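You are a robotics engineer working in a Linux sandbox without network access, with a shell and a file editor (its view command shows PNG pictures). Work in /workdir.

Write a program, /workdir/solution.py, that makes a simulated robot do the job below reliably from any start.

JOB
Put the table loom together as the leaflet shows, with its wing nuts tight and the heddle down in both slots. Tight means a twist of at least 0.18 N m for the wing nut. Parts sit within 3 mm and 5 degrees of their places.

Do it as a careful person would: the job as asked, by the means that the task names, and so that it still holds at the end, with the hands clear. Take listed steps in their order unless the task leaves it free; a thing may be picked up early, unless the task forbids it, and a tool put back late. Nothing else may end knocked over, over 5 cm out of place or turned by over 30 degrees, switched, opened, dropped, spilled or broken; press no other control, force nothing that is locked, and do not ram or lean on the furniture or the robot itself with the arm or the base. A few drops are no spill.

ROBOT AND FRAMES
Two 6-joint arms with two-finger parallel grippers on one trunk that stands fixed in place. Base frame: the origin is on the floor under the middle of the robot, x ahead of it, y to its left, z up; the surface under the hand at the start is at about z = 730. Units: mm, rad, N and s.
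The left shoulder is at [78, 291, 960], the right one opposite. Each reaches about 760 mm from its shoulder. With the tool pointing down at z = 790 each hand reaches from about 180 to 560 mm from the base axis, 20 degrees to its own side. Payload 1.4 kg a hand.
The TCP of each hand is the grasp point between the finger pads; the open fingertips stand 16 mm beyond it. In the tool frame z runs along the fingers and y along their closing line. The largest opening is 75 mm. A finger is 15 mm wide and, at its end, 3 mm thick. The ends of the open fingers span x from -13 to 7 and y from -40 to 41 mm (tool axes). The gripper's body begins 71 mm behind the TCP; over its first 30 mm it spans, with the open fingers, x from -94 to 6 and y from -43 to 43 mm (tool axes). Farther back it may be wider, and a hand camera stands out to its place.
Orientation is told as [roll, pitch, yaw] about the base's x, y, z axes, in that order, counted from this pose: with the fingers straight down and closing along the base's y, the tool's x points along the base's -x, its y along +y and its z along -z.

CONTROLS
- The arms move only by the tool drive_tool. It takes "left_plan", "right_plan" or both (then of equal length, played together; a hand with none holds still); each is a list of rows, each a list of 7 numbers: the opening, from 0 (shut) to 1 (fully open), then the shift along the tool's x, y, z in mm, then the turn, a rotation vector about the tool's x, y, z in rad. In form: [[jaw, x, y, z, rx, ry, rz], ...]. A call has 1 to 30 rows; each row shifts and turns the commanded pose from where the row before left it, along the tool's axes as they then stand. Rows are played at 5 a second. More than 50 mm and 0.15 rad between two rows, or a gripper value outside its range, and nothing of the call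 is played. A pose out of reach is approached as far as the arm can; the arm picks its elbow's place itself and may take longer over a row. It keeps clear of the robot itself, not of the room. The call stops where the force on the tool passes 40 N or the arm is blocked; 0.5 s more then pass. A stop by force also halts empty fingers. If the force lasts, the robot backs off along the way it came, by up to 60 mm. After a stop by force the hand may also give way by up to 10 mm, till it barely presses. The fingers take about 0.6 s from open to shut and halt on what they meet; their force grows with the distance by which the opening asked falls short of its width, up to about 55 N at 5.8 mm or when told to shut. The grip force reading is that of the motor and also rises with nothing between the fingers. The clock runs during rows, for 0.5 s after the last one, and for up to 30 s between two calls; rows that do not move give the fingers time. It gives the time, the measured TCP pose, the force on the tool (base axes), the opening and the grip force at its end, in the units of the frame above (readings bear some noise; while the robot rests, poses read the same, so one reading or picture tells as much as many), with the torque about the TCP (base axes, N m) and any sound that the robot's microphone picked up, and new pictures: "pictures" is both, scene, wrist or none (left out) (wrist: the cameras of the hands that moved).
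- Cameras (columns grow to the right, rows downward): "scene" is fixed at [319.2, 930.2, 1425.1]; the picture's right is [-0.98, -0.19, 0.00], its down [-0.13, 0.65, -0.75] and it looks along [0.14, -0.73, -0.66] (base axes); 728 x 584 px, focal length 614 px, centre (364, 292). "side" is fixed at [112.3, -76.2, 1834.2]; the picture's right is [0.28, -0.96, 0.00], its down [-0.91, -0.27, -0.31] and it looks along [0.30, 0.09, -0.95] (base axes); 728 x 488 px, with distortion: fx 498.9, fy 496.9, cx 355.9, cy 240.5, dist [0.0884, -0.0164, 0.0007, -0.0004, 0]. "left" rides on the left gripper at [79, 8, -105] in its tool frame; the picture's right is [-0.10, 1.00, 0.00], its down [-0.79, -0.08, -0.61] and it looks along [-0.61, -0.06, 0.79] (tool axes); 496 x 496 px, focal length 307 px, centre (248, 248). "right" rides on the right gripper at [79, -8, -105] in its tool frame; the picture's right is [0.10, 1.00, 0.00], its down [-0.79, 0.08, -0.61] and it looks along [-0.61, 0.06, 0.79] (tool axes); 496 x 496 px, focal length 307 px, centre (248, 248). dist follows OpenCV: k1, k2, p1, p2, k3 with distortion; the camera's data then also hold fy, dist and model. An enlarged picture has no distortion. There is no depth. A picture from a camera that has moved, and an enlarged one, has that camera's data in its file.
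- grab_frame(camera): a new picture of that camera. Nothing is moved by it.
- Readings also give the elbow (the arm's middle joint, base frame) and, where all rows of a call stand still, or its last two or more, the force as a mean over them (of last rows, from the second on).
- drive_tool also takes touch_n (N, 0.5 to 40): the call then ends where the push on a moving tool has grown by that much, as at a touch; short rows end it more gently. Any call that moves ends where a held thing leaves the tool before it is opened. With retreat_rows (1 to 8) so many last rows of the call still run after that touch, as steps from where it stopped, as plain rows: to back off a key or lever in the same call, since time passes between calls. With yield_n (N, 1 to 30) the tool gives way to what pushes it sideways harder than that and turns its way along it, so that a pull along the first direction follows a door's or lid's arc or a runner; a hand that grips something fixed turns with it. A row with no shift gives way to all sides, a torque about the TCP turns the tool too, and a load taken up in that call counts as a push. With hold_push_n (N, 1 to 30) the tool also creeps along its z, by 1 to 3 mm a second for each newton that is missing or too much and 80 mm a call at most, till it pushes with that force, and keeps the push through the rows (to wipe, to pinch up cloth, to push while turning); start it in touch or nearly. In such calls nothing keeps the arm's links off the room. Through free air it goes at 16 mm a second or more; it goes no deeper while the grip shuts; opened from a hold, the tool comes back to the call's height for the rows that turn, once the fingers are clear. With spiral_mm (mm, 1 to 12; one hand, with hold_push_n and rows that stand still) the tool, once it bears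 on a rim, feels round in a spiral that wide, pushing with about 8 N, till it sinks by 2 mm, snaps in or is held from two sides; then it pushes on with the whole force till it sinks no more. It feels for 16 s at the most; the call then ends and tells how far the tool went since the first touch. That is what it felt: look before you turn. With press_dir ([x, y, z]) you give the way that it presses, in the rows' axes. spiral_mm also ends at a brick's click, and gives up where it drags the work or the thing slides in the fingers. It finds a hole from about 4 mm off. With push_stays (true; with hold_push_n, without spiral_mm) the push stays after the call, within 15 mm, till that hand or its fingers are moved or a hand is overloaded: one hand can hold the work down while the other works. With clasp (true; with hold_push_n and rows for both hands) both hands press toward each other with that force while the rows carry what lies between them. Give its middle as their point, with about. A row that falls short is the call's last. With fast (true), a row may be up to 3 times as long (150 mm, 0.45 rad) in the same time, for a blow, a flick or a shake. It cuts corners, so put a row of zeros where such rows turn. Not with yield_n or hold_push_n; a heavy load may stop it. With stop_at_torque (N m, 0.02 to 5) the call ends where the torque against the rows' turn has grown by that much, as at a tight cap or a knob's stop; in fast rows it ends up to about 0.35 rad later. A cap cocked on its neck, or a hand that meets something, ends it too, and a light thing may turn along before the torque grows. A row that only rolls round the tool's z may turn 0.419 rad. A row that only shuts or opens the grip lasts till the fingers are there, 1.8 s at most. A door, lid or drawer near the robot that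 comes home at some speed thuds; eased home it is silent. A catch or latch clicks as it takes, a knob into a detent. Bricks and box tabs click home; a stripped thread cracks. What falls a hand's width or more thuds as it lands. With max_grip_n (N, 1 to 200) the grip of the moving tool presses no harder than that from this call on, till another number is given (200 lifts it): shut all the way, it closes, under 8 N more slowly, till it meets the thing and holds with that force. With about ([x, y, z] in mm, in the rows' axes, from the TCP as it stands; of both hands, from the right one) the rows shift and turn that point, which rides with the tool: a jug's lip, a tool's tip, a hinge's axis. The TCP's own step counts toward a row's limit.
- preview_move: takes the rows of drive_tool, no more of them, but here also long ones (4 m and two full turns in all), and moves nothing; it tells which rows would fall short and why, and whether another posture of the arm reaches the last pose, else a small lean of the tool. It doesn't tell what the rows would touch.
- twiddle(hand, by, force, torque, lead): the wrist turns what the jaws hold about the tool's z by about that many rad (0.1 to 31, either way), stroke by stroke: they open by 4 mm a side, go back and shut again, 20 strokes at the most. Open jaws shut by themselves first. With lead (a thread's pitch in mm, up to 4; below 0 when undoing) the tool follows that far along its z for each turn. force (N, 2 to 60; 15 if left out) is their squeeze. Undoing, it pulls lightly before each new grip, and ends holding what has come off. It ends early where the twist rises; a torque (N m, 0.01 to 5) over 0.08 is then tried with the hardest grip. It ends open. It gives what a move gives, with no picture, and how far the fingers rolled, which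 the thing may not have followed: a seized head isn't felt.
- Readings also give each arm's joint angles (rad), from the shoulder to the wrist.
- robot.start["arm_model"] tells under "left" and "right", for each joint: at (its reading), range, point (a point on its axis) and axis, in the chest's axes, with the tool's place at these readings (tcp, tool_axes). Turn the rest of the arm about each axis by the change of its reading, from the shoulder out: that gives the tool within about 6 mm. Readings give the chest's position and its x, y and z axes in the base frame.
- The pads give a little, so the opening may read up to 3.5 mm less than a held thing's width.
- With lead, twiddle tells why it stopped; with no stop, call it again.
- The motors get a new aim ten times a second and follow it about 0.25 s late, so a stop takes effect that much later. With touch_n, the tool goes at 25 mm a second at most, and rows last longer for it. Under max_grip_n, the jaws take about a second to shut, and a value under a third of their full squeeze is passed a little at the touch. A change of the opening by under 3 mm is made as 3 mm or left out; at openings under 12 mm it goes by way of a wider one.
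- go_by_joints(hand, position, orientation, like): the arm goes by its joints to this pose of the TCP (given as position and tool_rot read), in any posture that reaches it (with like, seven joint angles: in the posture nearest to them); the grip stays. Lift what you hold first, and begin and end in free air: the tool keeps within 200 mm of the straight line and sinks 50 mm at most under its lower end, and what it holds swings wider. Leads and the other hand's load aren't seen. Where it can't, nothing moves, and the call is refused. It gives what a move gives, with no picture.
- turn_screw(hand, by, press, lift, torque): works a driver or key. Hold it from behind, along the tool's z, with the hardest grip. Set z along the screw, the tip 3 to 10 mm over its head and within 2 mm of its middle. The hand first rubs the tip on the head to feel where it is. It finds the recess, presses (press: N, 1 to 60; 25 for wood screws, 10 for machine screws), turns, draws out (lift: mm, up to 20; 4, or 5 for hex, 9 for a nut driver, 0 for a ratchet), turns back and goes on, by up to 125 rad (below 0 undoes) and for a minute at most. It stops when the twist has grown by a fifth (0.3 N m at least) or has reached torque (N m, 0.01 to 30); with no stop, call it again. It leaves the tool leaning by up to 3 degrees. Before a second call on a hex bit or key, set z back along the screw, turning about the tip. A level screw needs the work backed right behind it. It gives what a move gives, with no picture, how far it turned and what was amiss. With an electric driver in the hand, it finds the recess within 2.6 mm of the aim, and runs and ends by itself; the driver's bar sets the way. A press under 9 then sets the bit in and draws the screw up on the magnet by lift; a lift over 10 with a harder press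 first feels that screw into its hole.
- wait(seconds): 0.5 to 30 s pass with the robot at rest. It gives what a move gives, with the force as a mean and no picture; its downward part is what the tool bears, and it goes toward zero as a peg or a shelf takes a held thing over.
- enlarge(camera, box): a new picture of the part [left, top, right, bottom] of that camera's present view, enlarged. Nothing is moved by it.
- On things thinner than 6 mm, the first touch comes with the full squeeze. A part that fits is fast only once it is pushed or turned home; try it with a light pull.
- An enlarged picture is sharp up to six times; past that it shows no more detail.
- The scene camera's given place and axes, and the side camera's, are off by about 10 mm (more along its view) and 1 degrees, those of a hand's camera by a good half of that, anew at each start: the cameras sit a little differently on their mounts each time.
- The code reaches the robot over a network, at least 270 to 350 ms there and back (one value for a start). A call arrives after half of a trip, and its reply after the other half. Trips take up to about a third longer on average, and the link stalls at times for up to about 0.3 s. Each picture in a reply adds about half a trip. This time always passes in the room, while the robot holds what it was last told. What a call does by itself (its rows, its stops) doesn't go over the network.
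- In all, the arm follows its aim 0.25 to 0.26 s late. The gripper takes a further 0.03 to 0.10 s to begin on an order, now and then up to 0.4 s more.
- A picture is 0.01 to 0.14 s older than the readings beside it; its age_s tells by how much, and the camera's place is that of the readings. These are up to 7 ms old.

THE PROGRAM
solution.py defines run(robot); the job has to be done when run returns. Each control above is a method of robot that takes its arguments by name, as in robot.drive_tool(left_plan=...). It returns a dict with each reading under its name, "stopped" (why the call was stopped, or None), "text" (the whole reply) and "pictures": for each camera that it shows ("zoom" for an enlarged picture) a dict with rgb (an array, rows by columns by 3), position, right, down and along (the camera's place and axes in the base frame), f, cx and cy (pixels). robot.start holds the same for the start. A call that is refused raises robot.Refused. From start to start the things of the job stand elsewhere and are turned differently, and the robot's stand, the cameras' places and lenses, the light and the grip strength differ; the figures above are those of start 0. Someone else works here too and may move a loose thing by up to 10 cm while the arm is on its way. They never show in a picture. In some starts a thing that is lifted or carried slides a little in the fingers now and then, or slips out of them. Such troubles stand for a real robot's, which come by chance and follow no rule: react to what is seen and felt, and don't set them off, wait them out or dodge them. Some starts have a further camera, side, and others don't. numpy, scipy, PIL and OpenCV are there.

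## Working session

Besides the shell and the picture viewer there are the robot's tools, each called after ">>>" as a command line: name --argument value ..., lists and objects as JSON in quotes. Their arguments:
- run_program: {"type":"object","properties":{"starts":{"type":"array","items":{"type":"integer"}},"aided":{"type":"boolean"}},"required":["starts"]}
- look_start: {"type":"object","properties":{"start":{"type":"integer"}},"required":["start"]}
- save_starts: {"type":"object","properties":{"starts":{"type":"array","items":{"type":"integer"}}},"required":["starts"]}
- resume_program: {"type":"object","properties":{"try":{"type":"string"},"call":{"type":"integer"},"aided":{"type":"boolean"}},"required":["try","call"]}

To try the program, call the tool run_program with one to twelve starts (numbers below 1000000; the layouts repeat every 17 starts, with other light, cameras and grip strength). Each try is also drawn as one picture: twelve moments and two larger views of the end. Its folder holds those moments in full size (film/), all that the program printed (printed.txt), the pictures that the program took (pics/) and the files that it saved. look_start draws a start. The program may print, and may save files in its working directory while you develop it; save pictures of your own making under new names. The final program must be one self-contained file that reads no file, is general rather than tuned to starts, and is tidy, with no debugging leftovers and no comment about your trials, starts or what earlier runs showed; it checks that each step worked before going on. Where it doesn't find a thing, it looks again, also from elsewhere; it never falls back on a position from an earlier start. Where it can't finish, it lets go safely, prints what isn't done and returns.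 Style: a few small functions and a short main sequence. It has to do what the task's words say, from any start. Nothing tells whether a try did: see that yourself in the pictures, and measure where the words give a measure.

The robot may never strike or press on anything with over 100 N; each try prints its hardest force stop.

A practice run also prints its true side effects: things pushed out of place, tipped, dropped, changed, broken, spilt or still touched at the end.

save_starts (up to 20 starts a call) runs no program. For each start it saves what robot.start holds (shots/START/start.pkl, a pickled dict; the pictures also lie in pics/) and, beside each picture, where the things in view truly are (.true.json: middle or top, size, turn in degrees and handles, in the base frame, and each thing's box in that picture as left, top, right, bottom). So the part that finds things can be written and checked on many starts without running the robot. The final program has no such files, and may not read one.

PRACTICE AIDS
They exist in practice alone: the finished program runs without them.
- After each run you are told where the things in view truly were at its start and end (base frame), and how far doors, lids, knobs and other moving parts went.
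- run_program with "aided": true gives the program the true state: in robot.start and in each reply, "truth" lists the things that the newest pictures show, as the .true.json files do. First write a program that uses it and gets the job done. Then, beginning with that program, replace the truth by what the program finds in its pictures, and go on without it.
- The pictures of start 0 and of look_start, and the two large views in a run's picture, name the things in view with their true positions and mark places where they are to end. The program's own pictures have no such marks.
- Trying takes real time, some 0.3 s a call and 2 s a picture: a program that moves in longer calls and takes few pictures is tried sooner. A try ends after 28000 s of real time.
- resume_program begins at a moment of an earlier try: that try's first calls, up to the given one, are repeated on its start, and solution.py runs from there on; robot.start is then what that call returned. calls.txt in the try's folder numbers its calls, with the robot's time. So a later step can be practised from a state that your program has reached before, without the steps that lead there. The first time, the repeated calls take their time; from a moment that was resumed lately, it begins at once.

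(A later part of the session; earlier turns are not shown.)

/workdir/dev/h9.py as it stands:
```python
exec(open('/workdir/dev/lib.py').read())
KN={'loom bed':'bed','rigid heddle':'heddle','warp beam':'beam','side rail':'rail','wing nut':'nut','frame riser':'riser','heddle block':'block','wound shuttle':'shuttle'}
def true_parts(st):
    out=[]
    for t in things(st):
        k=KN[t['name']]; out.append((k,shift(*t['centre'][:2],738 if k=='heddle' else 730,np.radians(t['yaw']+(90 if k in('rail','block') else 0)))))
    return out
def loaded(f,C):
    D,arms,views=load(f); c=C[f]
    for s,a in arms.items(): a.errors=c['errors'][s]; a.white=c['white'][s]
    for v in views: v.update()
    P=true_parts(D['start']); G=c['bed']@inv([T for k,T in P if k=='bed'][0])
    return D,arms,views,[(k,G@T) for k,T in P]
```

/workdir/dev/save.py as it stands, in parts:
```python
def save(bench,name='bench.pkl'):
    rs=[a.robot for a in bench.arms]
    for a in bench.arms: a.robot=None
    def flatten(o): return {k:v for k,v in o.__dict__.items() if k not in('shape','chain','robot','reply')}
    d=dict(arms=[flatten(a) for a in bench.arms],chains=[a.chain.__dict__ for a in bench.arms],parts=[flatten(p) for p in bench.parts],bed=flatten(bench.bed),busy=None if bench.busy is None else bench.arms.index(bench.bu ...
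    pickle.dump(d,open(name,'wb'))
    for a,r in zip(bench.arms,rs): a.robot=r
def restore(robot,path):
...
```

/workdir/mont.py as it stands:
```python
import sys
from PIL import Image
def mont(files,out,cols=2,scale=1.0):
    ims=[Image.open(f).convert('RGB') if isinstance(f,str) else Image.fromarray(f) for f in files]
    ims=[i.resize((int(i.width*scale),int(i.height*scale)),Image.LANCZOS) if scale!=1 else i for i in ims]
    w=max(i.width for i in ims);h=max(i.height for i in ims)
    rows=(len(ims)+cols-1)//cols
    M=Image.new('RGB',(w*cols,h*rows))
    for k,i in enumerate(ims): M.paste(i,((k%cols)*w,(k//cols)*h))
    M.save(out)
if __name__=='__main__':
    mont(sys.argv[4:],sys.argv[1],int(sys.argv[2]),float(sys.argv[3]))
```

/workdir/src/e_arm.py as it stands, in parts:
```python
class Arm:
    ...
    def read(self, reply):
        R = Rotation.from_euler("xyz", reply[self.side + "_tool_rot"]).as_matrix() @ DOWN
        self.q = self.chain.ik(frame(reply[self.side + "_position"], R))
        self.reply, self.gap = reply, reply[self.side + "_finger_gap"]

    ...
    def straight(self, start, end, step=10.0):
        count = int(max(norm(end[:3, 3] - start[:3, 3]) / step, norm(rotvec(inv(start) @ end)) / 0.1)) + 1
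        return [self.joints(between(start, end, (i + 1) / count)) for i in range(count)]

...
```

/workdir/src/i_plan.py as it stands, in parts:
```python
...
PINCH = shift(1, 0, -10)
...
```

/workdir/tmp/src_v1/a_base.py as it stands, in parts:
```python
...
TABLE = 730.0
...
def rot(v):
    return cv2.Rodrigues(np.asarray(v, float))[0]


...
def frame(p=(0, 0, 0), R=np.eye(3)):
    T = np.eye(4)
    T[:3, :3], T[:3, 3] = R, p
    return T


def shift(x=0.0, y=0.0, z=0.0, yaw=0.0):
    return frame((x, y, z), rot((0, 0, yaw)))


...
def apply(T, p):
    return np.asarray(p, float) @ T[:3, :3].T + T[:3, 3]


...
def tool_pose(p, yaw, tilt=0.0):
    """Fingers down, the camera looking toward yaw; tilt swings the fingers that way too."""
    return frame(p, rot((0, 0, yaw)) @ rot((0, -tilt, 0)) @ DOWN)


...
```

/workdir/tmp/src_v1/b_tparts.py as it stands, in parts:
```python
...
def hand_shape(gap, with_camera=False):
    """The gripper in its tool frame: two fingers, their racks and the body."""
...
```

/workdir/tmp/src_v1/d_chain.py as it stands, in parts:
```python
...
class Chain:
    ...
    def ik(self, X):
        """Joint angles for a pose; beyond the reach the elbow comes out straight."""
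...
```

View /workdir/runs/029_start0/film.png

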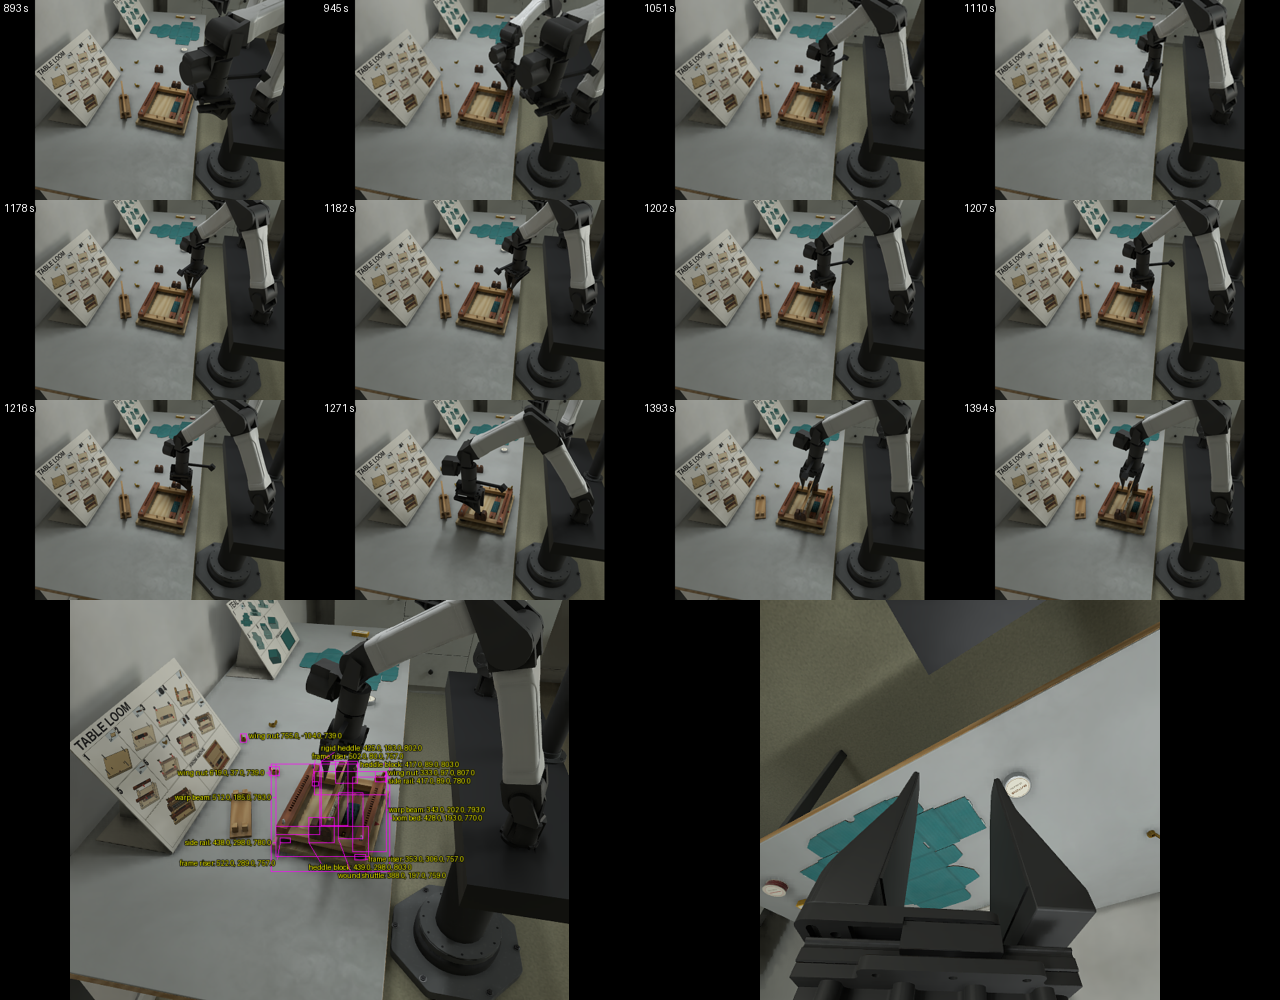

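```bash
cd /workdir && ls runs/029_start0/show_* | tail -5; f=$(ls runs/029_start0/show_* | tail -4); python mont.py tmp/m.png 2 1.3 $f
```

```text
runs/029_start0/show_021.jpg
runs/029_start0/show_022.jpg
runs/029_start0/show_023.jpg
runs/029_start0/show_024.jpg
runs/029_start0/show_025.jpg
```

View /workdir/tmp/m.png

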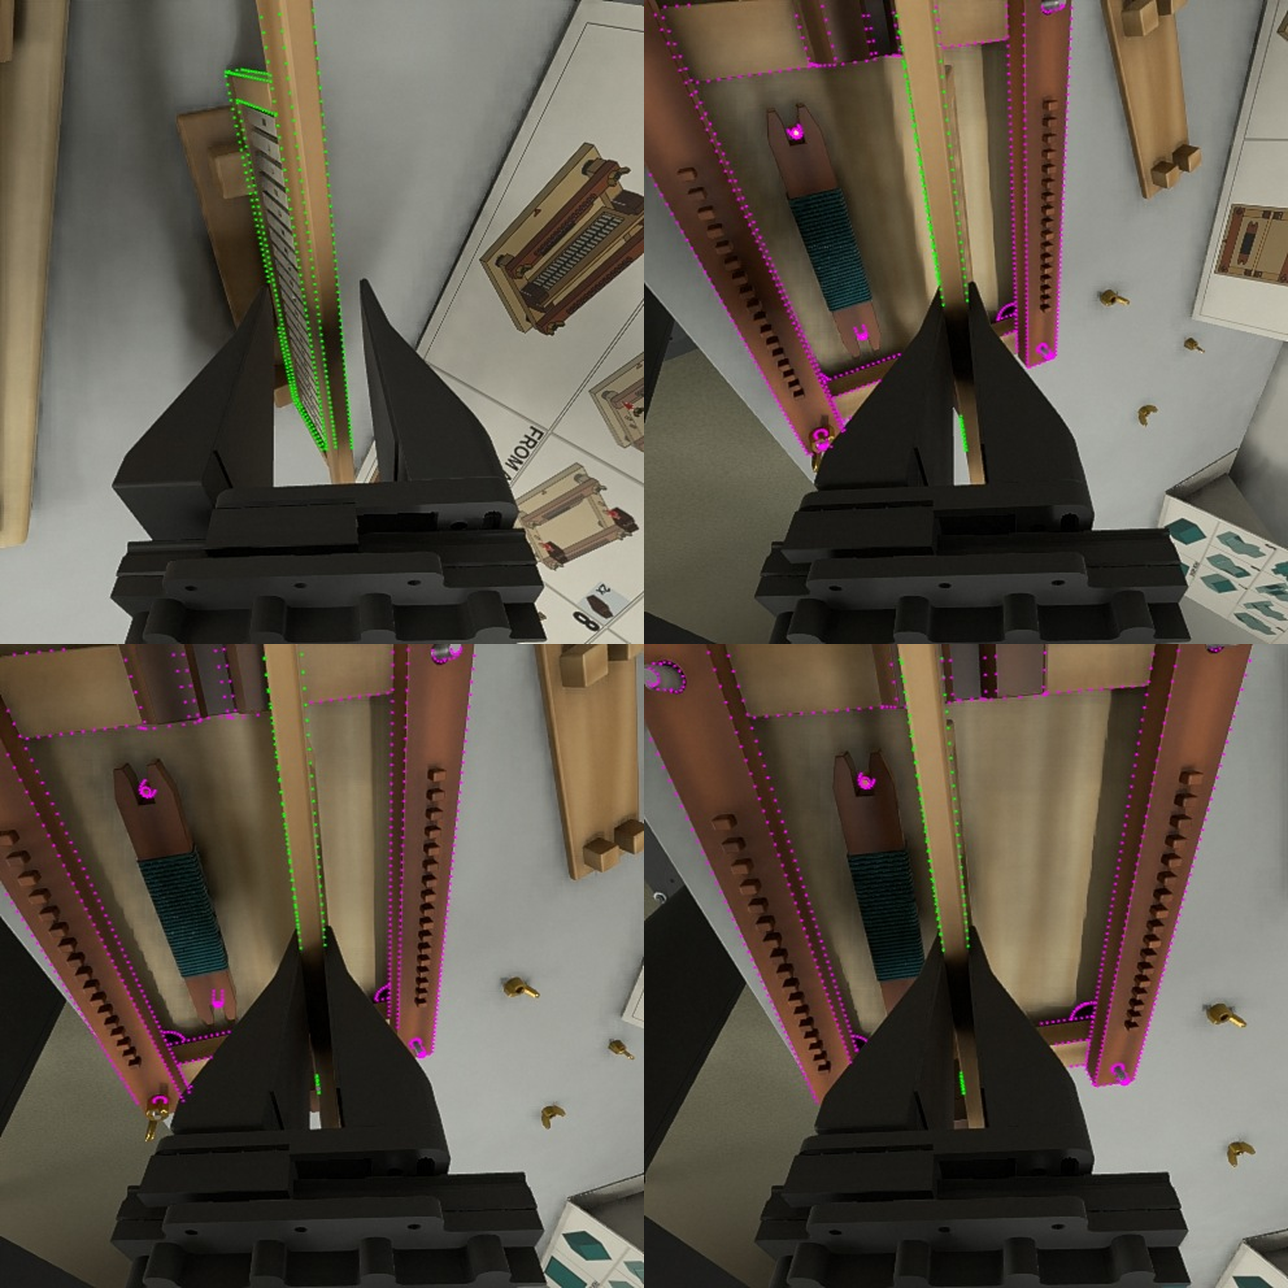

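```bash
cd /workdir && grep " try " runs/029_start0/notes.txt | cut -c1-70 | paste - - ; cat dev/layouts.py | head -40; cat dev/lib.py | head -40; ls dev; grep -n "HALT\|left the tool" -B1 -A8 runs/029_start0/replies.txt | cut -c1-200 | sed -n 1,14p
```

```text
     try 0.5 [ 0.21 -0.1  -0.52 -0.15 -0.09  0.02]	     try 0.5 [ 0.21 -0.1  -0.52 -0.15 -0.09  0.02]
     try 0.51 [-0.79  0.28 -0.35 -0.15 -0.08  0.01]	     try 0.51 [-0.79  0.28 -0.35 -0.15 -0.08  0.01]
     try 0.49 [-1.98 -0.57 -0.34 -0.28  0.22 -0.15]	     try 0.49 [-1.98 -0.57 -0.34 -0.28  0.22 -0.15]
     try 0.44 [ 1.15  0.11 -0.59 -0.02  0.07 -0.27]	     try 0.44 [ 1.26  0.71 -1.03 -0.08  0.12 -0.35]
     try 0.36 [ 0.92  0.25 -0.26 -0.01  0.04  0.34]	     try 0.36 [ 0.92  0.25 -0.26 -0.01  0.04  0.34]
     try 0.42 [-1.12 -4.87 -0.66 -0.05 -0.2   0.08]	     try 0.42 [-1.12 -4.89 -0.65 -0.05 -0.2   0.08]
     try 0.36 [ 1.38  1.43 -1.22  0.07 -0.28 -0.31]	     try 0.36 [ 1.38  1.43 -1.22  0.07 -0.28 -0.31]
     try 0.39 [ 0.02 -0.54 -0.42  0.04 -0.18  0.02]	     try 0.31 [ 0.05 -4.14 -0.4  -0.06 -0.17  0.04]
     try 0.57 [ 0.73  3.78 -1.92 -0.01 -0.13  0.06]	     try 0.57 [ 0.73  3.78 -1.92 -0.01 -0.13  0.06]
     try 0.52 [-0.31 -0.62 -2.68  0.05 -0.09  0.07]	     try 0.52 [-0.31 -0.63 -2.67  0.05 -0.09  0.07]
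     try 0.52 [ 1.59 -0.13 -1.97  0.   -0.15 -0.22]	     try 0.52 [ 1.59 -0.13 -1.97  0.   -0.15 -0.22]
import json,glob,pickle,numpy as np,sys
ab={'loom bed':'BED','rigid heddle':'HED','warp beam':'Be','side rail':'Ra','wing nut':'N','frame riser':'r','heddle block':'bl','wound shuttle':'Sh'}
def things(s):
    th={}
    for f in glob.glob(f'/workdir/shots/{s}/pics/*.true.json'):
        for t in json.load(open(f))['things']:
            p=t['centre']; th[(t['name'],round(p[0]),round(p[1]))]=t
    return th
if __name__=='__main__':
  for s in (map(int,sys.argv[1:]) if sys.argv[1:] else range(17)):
    print(s,' '.join(f"{ab.get(k[0],k[0])}({k[1]},{k[2]}{','+str(round(t['yaw'])) if ab.get(k[0]) in('BED','HED','Be','Ra','Sh') else ''})" for k,t in sorted(things(s).items())))
import sys,glob,pickle,time,inspect,os
sys.path.insert(0,'/workdir')
for _f in sorted(glob.glob('/workdir/src/[a-y]_*.py')): exec(open(_f).read())
from mont import mont
from scipy.spatial import cKDTree
np.set_printoptions(precision=2,suppress=True,linewidth=200)
class Fake:
    def __init__(s,start): s.start=start
def things(st):
    t=st['truth']; return t['things'] if isinstance(t,dict) else t
def load(path):
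    D=pickle.load(open(path,'rb')); rb=Fake(D['start']); arms={s:Arm(rb,s) for s in('left','right')}; views=[]
    for l in D['log']:
        a=arms[l['side']]; a.q=a.chain.ik(camera_pose(l['pic'])@inv(a.lens)); a.gap=l['gap']; v=View(a,l['pic']); v.kind=l.get('kind'); views.append(v)
    return D,arms,views
def draw(view,items,others=(),scale=1):
    img=cv2.resize(view.rgb,None,fx=scale,fy=scale,interpolation=cv2.INTER_CUBIC)
    for k,(shape,T) in enumerate(items):
        i,w=outline(view,shape,T,[*others,*hand_of(view,shape)])
        for u in (view.project(apply(T,shape.points[i]))+0.5)*scale-0.5:
            cv2.circle(img,tuple(np.rint(u*8).astype(int)),6,[(0,255,0),(255,0,255),(0,255,255)][k%3],-1,cv2.LINE_AA,3)
    return img
def refine(build,obs,free,rounds=4,fixed={},psig=1.5):
    P={k:v.default for k,v in inspect.signature(build).parameters.items()}; P.update(fixed)
    for rd in range(rounds):
        cache={}
        def shapes(kw):
            key=str(kw)
            if key not in cache:
                S=build(**{**P,**kw}); Ds=[]
                for k in free:
                    S2=build(**{**P,**kw,k:P[k]+0.02})
                    d,j=cKDTree(np.c_[S2.points,np.abs(S2.along)*3]).query(np.c_[S.points,np.abs(S.along)*3])
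                    D=S2.points[j]-S.points; D-=S.along*(D*S.along).sum(1)[:,None]; D[norm(D)>0.1]=0
                    Ds.append(D/0.02)
                cache[key]=S,np.array(Ds)
            return cache[key]
        n=len(free); HH=np.eye(n)/psig**2; gg=np.zeros(n); qs=[]
        for o in obs:
            S,Ds=shapes(o.get('kw',{})); T0=o['T']; piv=o.get('pivot',T0); oth=o.get('others',())
g1.py
g2.py
g3.py
g4.py
g5.py
g6.py
g7.py
geo.py
h1.py
h10.py
h11.py
h12.py
h2.py
h3.py
h4.py
h5.py
h6.py
h7.py
h8.py
h9.py
k1.py
k2.py
k3.py
k4.py
k5.py
k6.py
k7.py
kin0.py
layouts.py
lib.py
m1.py
m2.py
m3.py
m4.py
m5.py
m6.py
m7.py
m8.py
m9.py
s1.py
s2.py
save.py
t1.py
t2.py
t3.py
t4.py
vis0.py
592-chest axes: [[1.0, 0.0, 0.0], [0.0, 1.0, 0.0], [0.0, 0.0, 1.0]]
593:stopped in row 4 (left hand): the held thing left the tool; the commanded pose is now the measured one
594-#33 drive_tool [('left_plan', 2)]
595-clock: 1192.8
596-left_position: [334.5, 97.5, 817.8]
597-left_tool_rot: [0.016, 0.004, 1.04]
598-left_force: [-1.3, 1.0, 0.3]
599-left_wrist_torque: [0.06, 0.08, 0.08]
600-left_finger_gap: 19.3
601-left_gripper_force: 0.0
```

```bash
cd /workdir && python dev/layouts.py; ls runs/01[01]* -d; ls tmp | head -30; cat dev/h11.py; sed -n 602,660p runs/029_start0/replies.txt | grep -E "^#|left_finger|left_gripper|left_wrist|stopped|fingers" | cut -c1-160 | paste - - - - 
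```

```text
0 r(318,-149) r(400,-36) r(474,21) r(478,-78) bl(411,13) bl(531,-130) BED(427,194,-96) HED(634,206,-67) Ra(568,578,-103) Ra(574,489,-81) Be(482,424,4) Be(563,369,-1) N(385,-177) N(619,37) N(755,-104) Sh(383,-288,-173)
1 r(298,-141) r(306,-360) r(359,-117) r(411,-158) bl(313,-254) bl(572,-3) BED(339,69,-16) HED(557,154,-79) Ra(332,377,84) Ra(366,479,66) Be(347,267,1) Be(385,316,3) N(378,-410) N(502,-311) N(516,-131) Sh(560,-278,-91)
2 r(383,-45) r(402,-237) r(438,3) r(482,-211) bl(308,-22) bl(390,-130) BED(322,173,-5) HED(533,147,-101) Ra(307,497,-87) Ra(413,589,-63) Be(348,445,0) Be(358,378,-178) N(204,-159) N(220,-15) N(266,-277) Sh(551,-76,-75)
3 r(282,-224) r(303,-335) r(449,-236) r(517,-111) bl(265,-105) bl(648,155) BED(388,97,-99) HED(584,77,-84) Ra(379,411,-109) Ra(419,514,78) Be(443,281,179) Be(562,325,0) N(316,-103) N(354,-251) N(552,-318) Sh(611,-165,1)
4 r(263,290) r(279,-237) r(483,-50) r(547,-78) bl(285,121) bl(630,-129) BED(432,161,-89) HED(609,185,-92) Ra(460,499,-92) Ra(564,562,-79) Be(403,445,1) Be(533,382,-5) N(388,-96) N(412,-139) N(482,-185) Sh(547,-214,79)
5 r(306,-256) r(319,56) r(353,-341) r(368,-198) bl(446,-193) bl(523,-296) BED(467,0,-89) HED(637,22,-82) Ra(401,440,96) Ra(462,366,-98) Be(519,291,-2) Be(562,194,6) N(413,-282) N(685,-340) N(691,-231) Sh(619,-227,-92)
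6 r(327,-237) r(376,-371) r(642,-385) r(644,-197) bl(366,-303) bl(377,-184) BED(476,27,-89) HED(672,26,-110) Ra(442,403,-115) Ra(458,298,91) Be(417,210,-3) Be(646,341,-85) N(315,-126) N(610,-282) N(652,-124) Sh(494,-203,171)
7 r(233,-81) r(241,-342) r(345,-237) r(456,-203) bl(379,-125) bl(519,-189) BED(386,69,-92) HED(543,63,-89) Ra(379,262,-95) Ra(399,327,81) Be(385,478,-169) Be(562,331,-82) N(281,-209) N(596,-183) N(612,-72) Sh(490,-324,-130)
8 r(246,-337) r(291,-373) r(338,-194) r(614,-227) bl(400,-393) bl(697,-129) BED(346,69,-83) HED(539,127,-76) Ra(468,488,-69) Ra(477,388,-79) Be(321,260,-3) Be(360,320,-2) N(263,-145) N(518,-92) N(562,-168) Sh(397,-113,-6)
9 r(387,-123) r(422,-313) r(463,-203) r(723,-122) bl(372,-177) bl(536,-133) BED(453,116,108) HED(673,199,-74) Ra(474,520,-78) Ra(476,440,-86) Be(479,332,0) Be(553,391,0) N(478,-346) N(478,-102) N(503,-194) Sh(638,-32,91)
10 r(266,68) r(313,-268) r(454,-280) r(509,-255) bl(306,-105) bl(662,-15) BED(420,125,-90) HED(583,121,-91) Ra(378,486,-92) Ra(405,431,-89) Be(384,382,3) Be(409,310,-169) N(258,163) N(385,-190) N(669,208) Sh(577,-149,-76)
11 r(345,-224) r(363,-425) r(445,-287) r(476,-215) bl(451,-357) bl(604,-97) BED(453,-14,87) HED(659,39,-94) Ra(408,297,-82) Ra(640,315,-92) Be(472,219,-4) Be(475,155,-2) N(301,-305) N(386,-274) N(394,-226) Sh(642,-253,-164)
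12 r(428,-265) r(457,-151) r(502,-228) r(624,21) bl(354,-66) bl(567,-135) BED(471,119,-94) HED(648,208,-88) Ra(511,482,-108) Ra(524,565,-97) Be(465,380,-3) Be(474,326,-2) N(386,-133) N(403,-61) N(553,-48) Sh(647,-200,74)
13 r(373,74) r(452,-360) r(492,-408) r(794,-228) bl(489,-256) bl(504,-141) BED(522,100,-93) HED(689,73,-91) Ra(518,391,-87) Ra(613,474,-98) Be(531,337,-2) Be(558,273,-4) N(371,-29) N(418,-293) N(442,-91) Sh(644,-217,-77)
14 r(324,-314) r(420,-362) r(459,-159) r(561,-145) bl(394,-441) bl(449,-248) BED(470,25,-90) HED(653,46,-83) Ra(484,385,-92) Ra(500,328,-93) Be(502,453,179) Be(553,246,-6) N(321,43) N(365,-248) N(717,-155) Sh(591,-227,-163)
15 r(273,-96) r(347,-183) r(411,-207) r(438,-367) bl(222,-25) bl(275,-285) BED(370,89,-90) HED(536,145,-80) Ra(313,493,-91) Ra(352,393,-88) Be(337,330,-7) Be(361,267,0) N(302,-401) N(366,-125) N(417,-144) Sh(542,-187,-55)
16 r(205,-284) r(263,-406) r(400,-135) r(537,-98) bl(218,-167) bl(611,87) BED(345,61,1) HED(534,73,-96) Ra(300,329,94) Ra(523,414,-76) Be(353,228,-2) Be(370,277,1) N(360,-316) N(382,-365) N(429,-218) Sh(538,-321,-60)
runs/010_start0
runs/010_start1
runs/010_start10
runs/010_start11
runs/010_start13
runs/010_start14
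runs/010_start16
runs/010_start2
runs/010_start5
runs/010_start6
runs/010_start8
runs/010_start9
runs/011_start0
runs/011_start13
runs/011_start7
X_p.pkl
X_r.pkl
X_t.pkl
X_tw.pkl
X_twc.pkl
X_w.pkl
X_wc.pkl
a.png
b.png
body.pkl
c.png
calib.pkl
campose.pkl
labels.pkl
m.png
m.py
notes.txt
o1.txt
o2.txt
sights.pkl
src_v1
x.py
exec(open('/workdir/dev/h9.py').read())
os.chdir('/workdir/tmp')
C=pickle.load(open('/workdir/tmp/calib.pkl','rb'))
N=dict(beam=2,rail=2,shuttle=1,block=2,riser=4,nut=4,heddle=1)
for f in sorted(C)[int(sys.argv[1])::int(sys.argv[2])]:
    D,arms,views,P=loaded(f,C); views=[v for v in views if v.kind=='survey']; t0=time.time(); g=table_grid(); out=[]; taken=[(SHAPES['bed'],C[f]['bed'])]
    for k,n in N.items():
        NOTES.clear(); F=find(k,views,n,taken,g); taken+=[(SHAPES[k],X) for X in F]; o=[]
        for X,nt in zip(F,[x for x in NOTES if x[0]=='f']):
            d,Y=min([(norm((X-Y)[:2,3]),Y) for kk,Y in P if kk==k],key=lambda r:r[0]); dy=0 if k=='riser' else abs(wrap(yaw_of(X)-yaw_of(Y),PI))*57
            o.append(nt.split()[-1][2:]+(f'@{X[0,3]:.0f},{X[1,3]:.0f}' if d>20 else f'!{d:.0f}mm/{dy:.0f}' if d>7 or dy>10 else ''))
        out.append(k[:3]+' '+' '.join(o)+(' MISSING' if len(F)<n else '')+''.join(' |'+x.split()[-1][2:] for x in NOTES if x[0]=='s'))
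    print(f[27:-8],'; '.join(out),round(time.time()-t0))
#34 drive_tool [('left_plan', 2)]	left_wrist_torque: [-0.07, -0.04, 0.09]	left_finger_gap: 19.3	left_gripper_force: 1.0
#35 drive_tool [('left_plan', 2)]	left_wrist_torque: [-0.39, -0.25, 0.36]	left_finger_gap: 17.7	left_gripper_force: 51.8
#36 drive_tool [('left_plan', 2)]			
```

```bash
cd /workdir && cat > dev/r1.py <<'E'
exec(open('/workdir/dev/lib.py').read()); exec(open('/workdir/dev/save.py').read())
b=restore(None,'/workdir/runs/028_start0/bench76.pkl'); arm=b.arms[1]; arm.errors[:]=0; foot=arm.chain.foot
print(foot,[l for l in arm.chain.links],arm.chain.tool[:3,3],arm.chain.low,arm.chain.high)
for gap in (34,):
  hs=hand_shape(gap,True); pts=np.vstack(hs.solids); body=np.vstack(hs.solids[2:]); tips=np.vstack(hs.solids[:2])
  for lean in (0,.15,.3,.45,.6,.8,1.0):
    best=[]
    for yaw in np.arange(-1.6,1.61,.2):
      for tilt in np.arange(-.9,1.3,.06):
        R=(frame(R=rot((0,0,yaw))@rot((lean,0,0)))@tool_pose((0,0,0),0,tilt)@PINCH)
        z=1.2-apply(R,tips)[:,2].min(); z=max(z,6)
        if apply(R,body)[:,2].min()+z<4: continue
        lo,hi=500,790
        def ok(d):
            q=arm.chain.ik(shift(foot[0]+d,foot[1],TABLE+z)@R); return min((q-arm.chain.low).min(),(arm.chain.high-q).min())>0.01 and q[2]-arm.chain.straight()>0.15
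        if not ok(lo+100): continue
        for _ in range(8):
            m=(lo+hi)/2
            if ok(m): lo=m
            else: hi=m
        best.append((round(lo),round(yaw,1),round(tilt,2),round(z,1)))
    print(gap,lean,[tuple(map(float,x)) for x in sorted(best)[::-1][:3]])
E
python dev/r1.py
```

```text
[  60.22 -299.98  919.  ] [array([  60. , -300. ,  -40.9]), array([20.04, -0.  , 40.9 ]), array([ -0.,   0., 264.]), array([-60.02,   0.  , 244.94]), array([-0.  ,  0.  , 74.06]), array([-0.,  0.,  0.])] [ 44.02   0.02 166.32] [-2.58 -1.54  0.03 -1.54  0.03 -2.06] [3.02 2.06 3.05 1.54 3.11 2.06]
34 0 [(703.0, -0.0, 0.9, 9.4), (699.0, 0.2, 0.9, 9.4), (699.0, -0.2, 0.9, 9.4)]
34 0.15 [(705.0, -0.2, 0.9, 12.1), (703.0, -0.0, 0.9, 12.1), (701.0, -0.4, 0.9, 12.1)]
34 0.3 [(712.0, -0.4, 0.9, 14.7), (710.0, -0.2, 0.9, 14.7), (706.0, -0.6, 0.9, 14.7)]
34 0.45 [(721.0, -0.4, 0.9, 17.1), (720.0, -0.6, 0.9, 17.1), (714.0, -0.2, 0.9, 17.1)]
34 0.6 [(732.0, -0.6, 0.9, 19.0), (729.0, -0.8, 0.9, 19.0), (728.0, -0.4, 0.9, 19.0)]
34 0.8 [(744.0, -0.8, 0.84, 21.0), (739.0, -0.6, 0.84, 21.0), (739.0, -0.8, 0.78, 21.0)]
34 1.0 [(754.0, -1.0, 0.78, 22.2), (753.0, -0.8, 0.78, 22.2), (753.0, -1.0, 0.72, 22.2)]
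```

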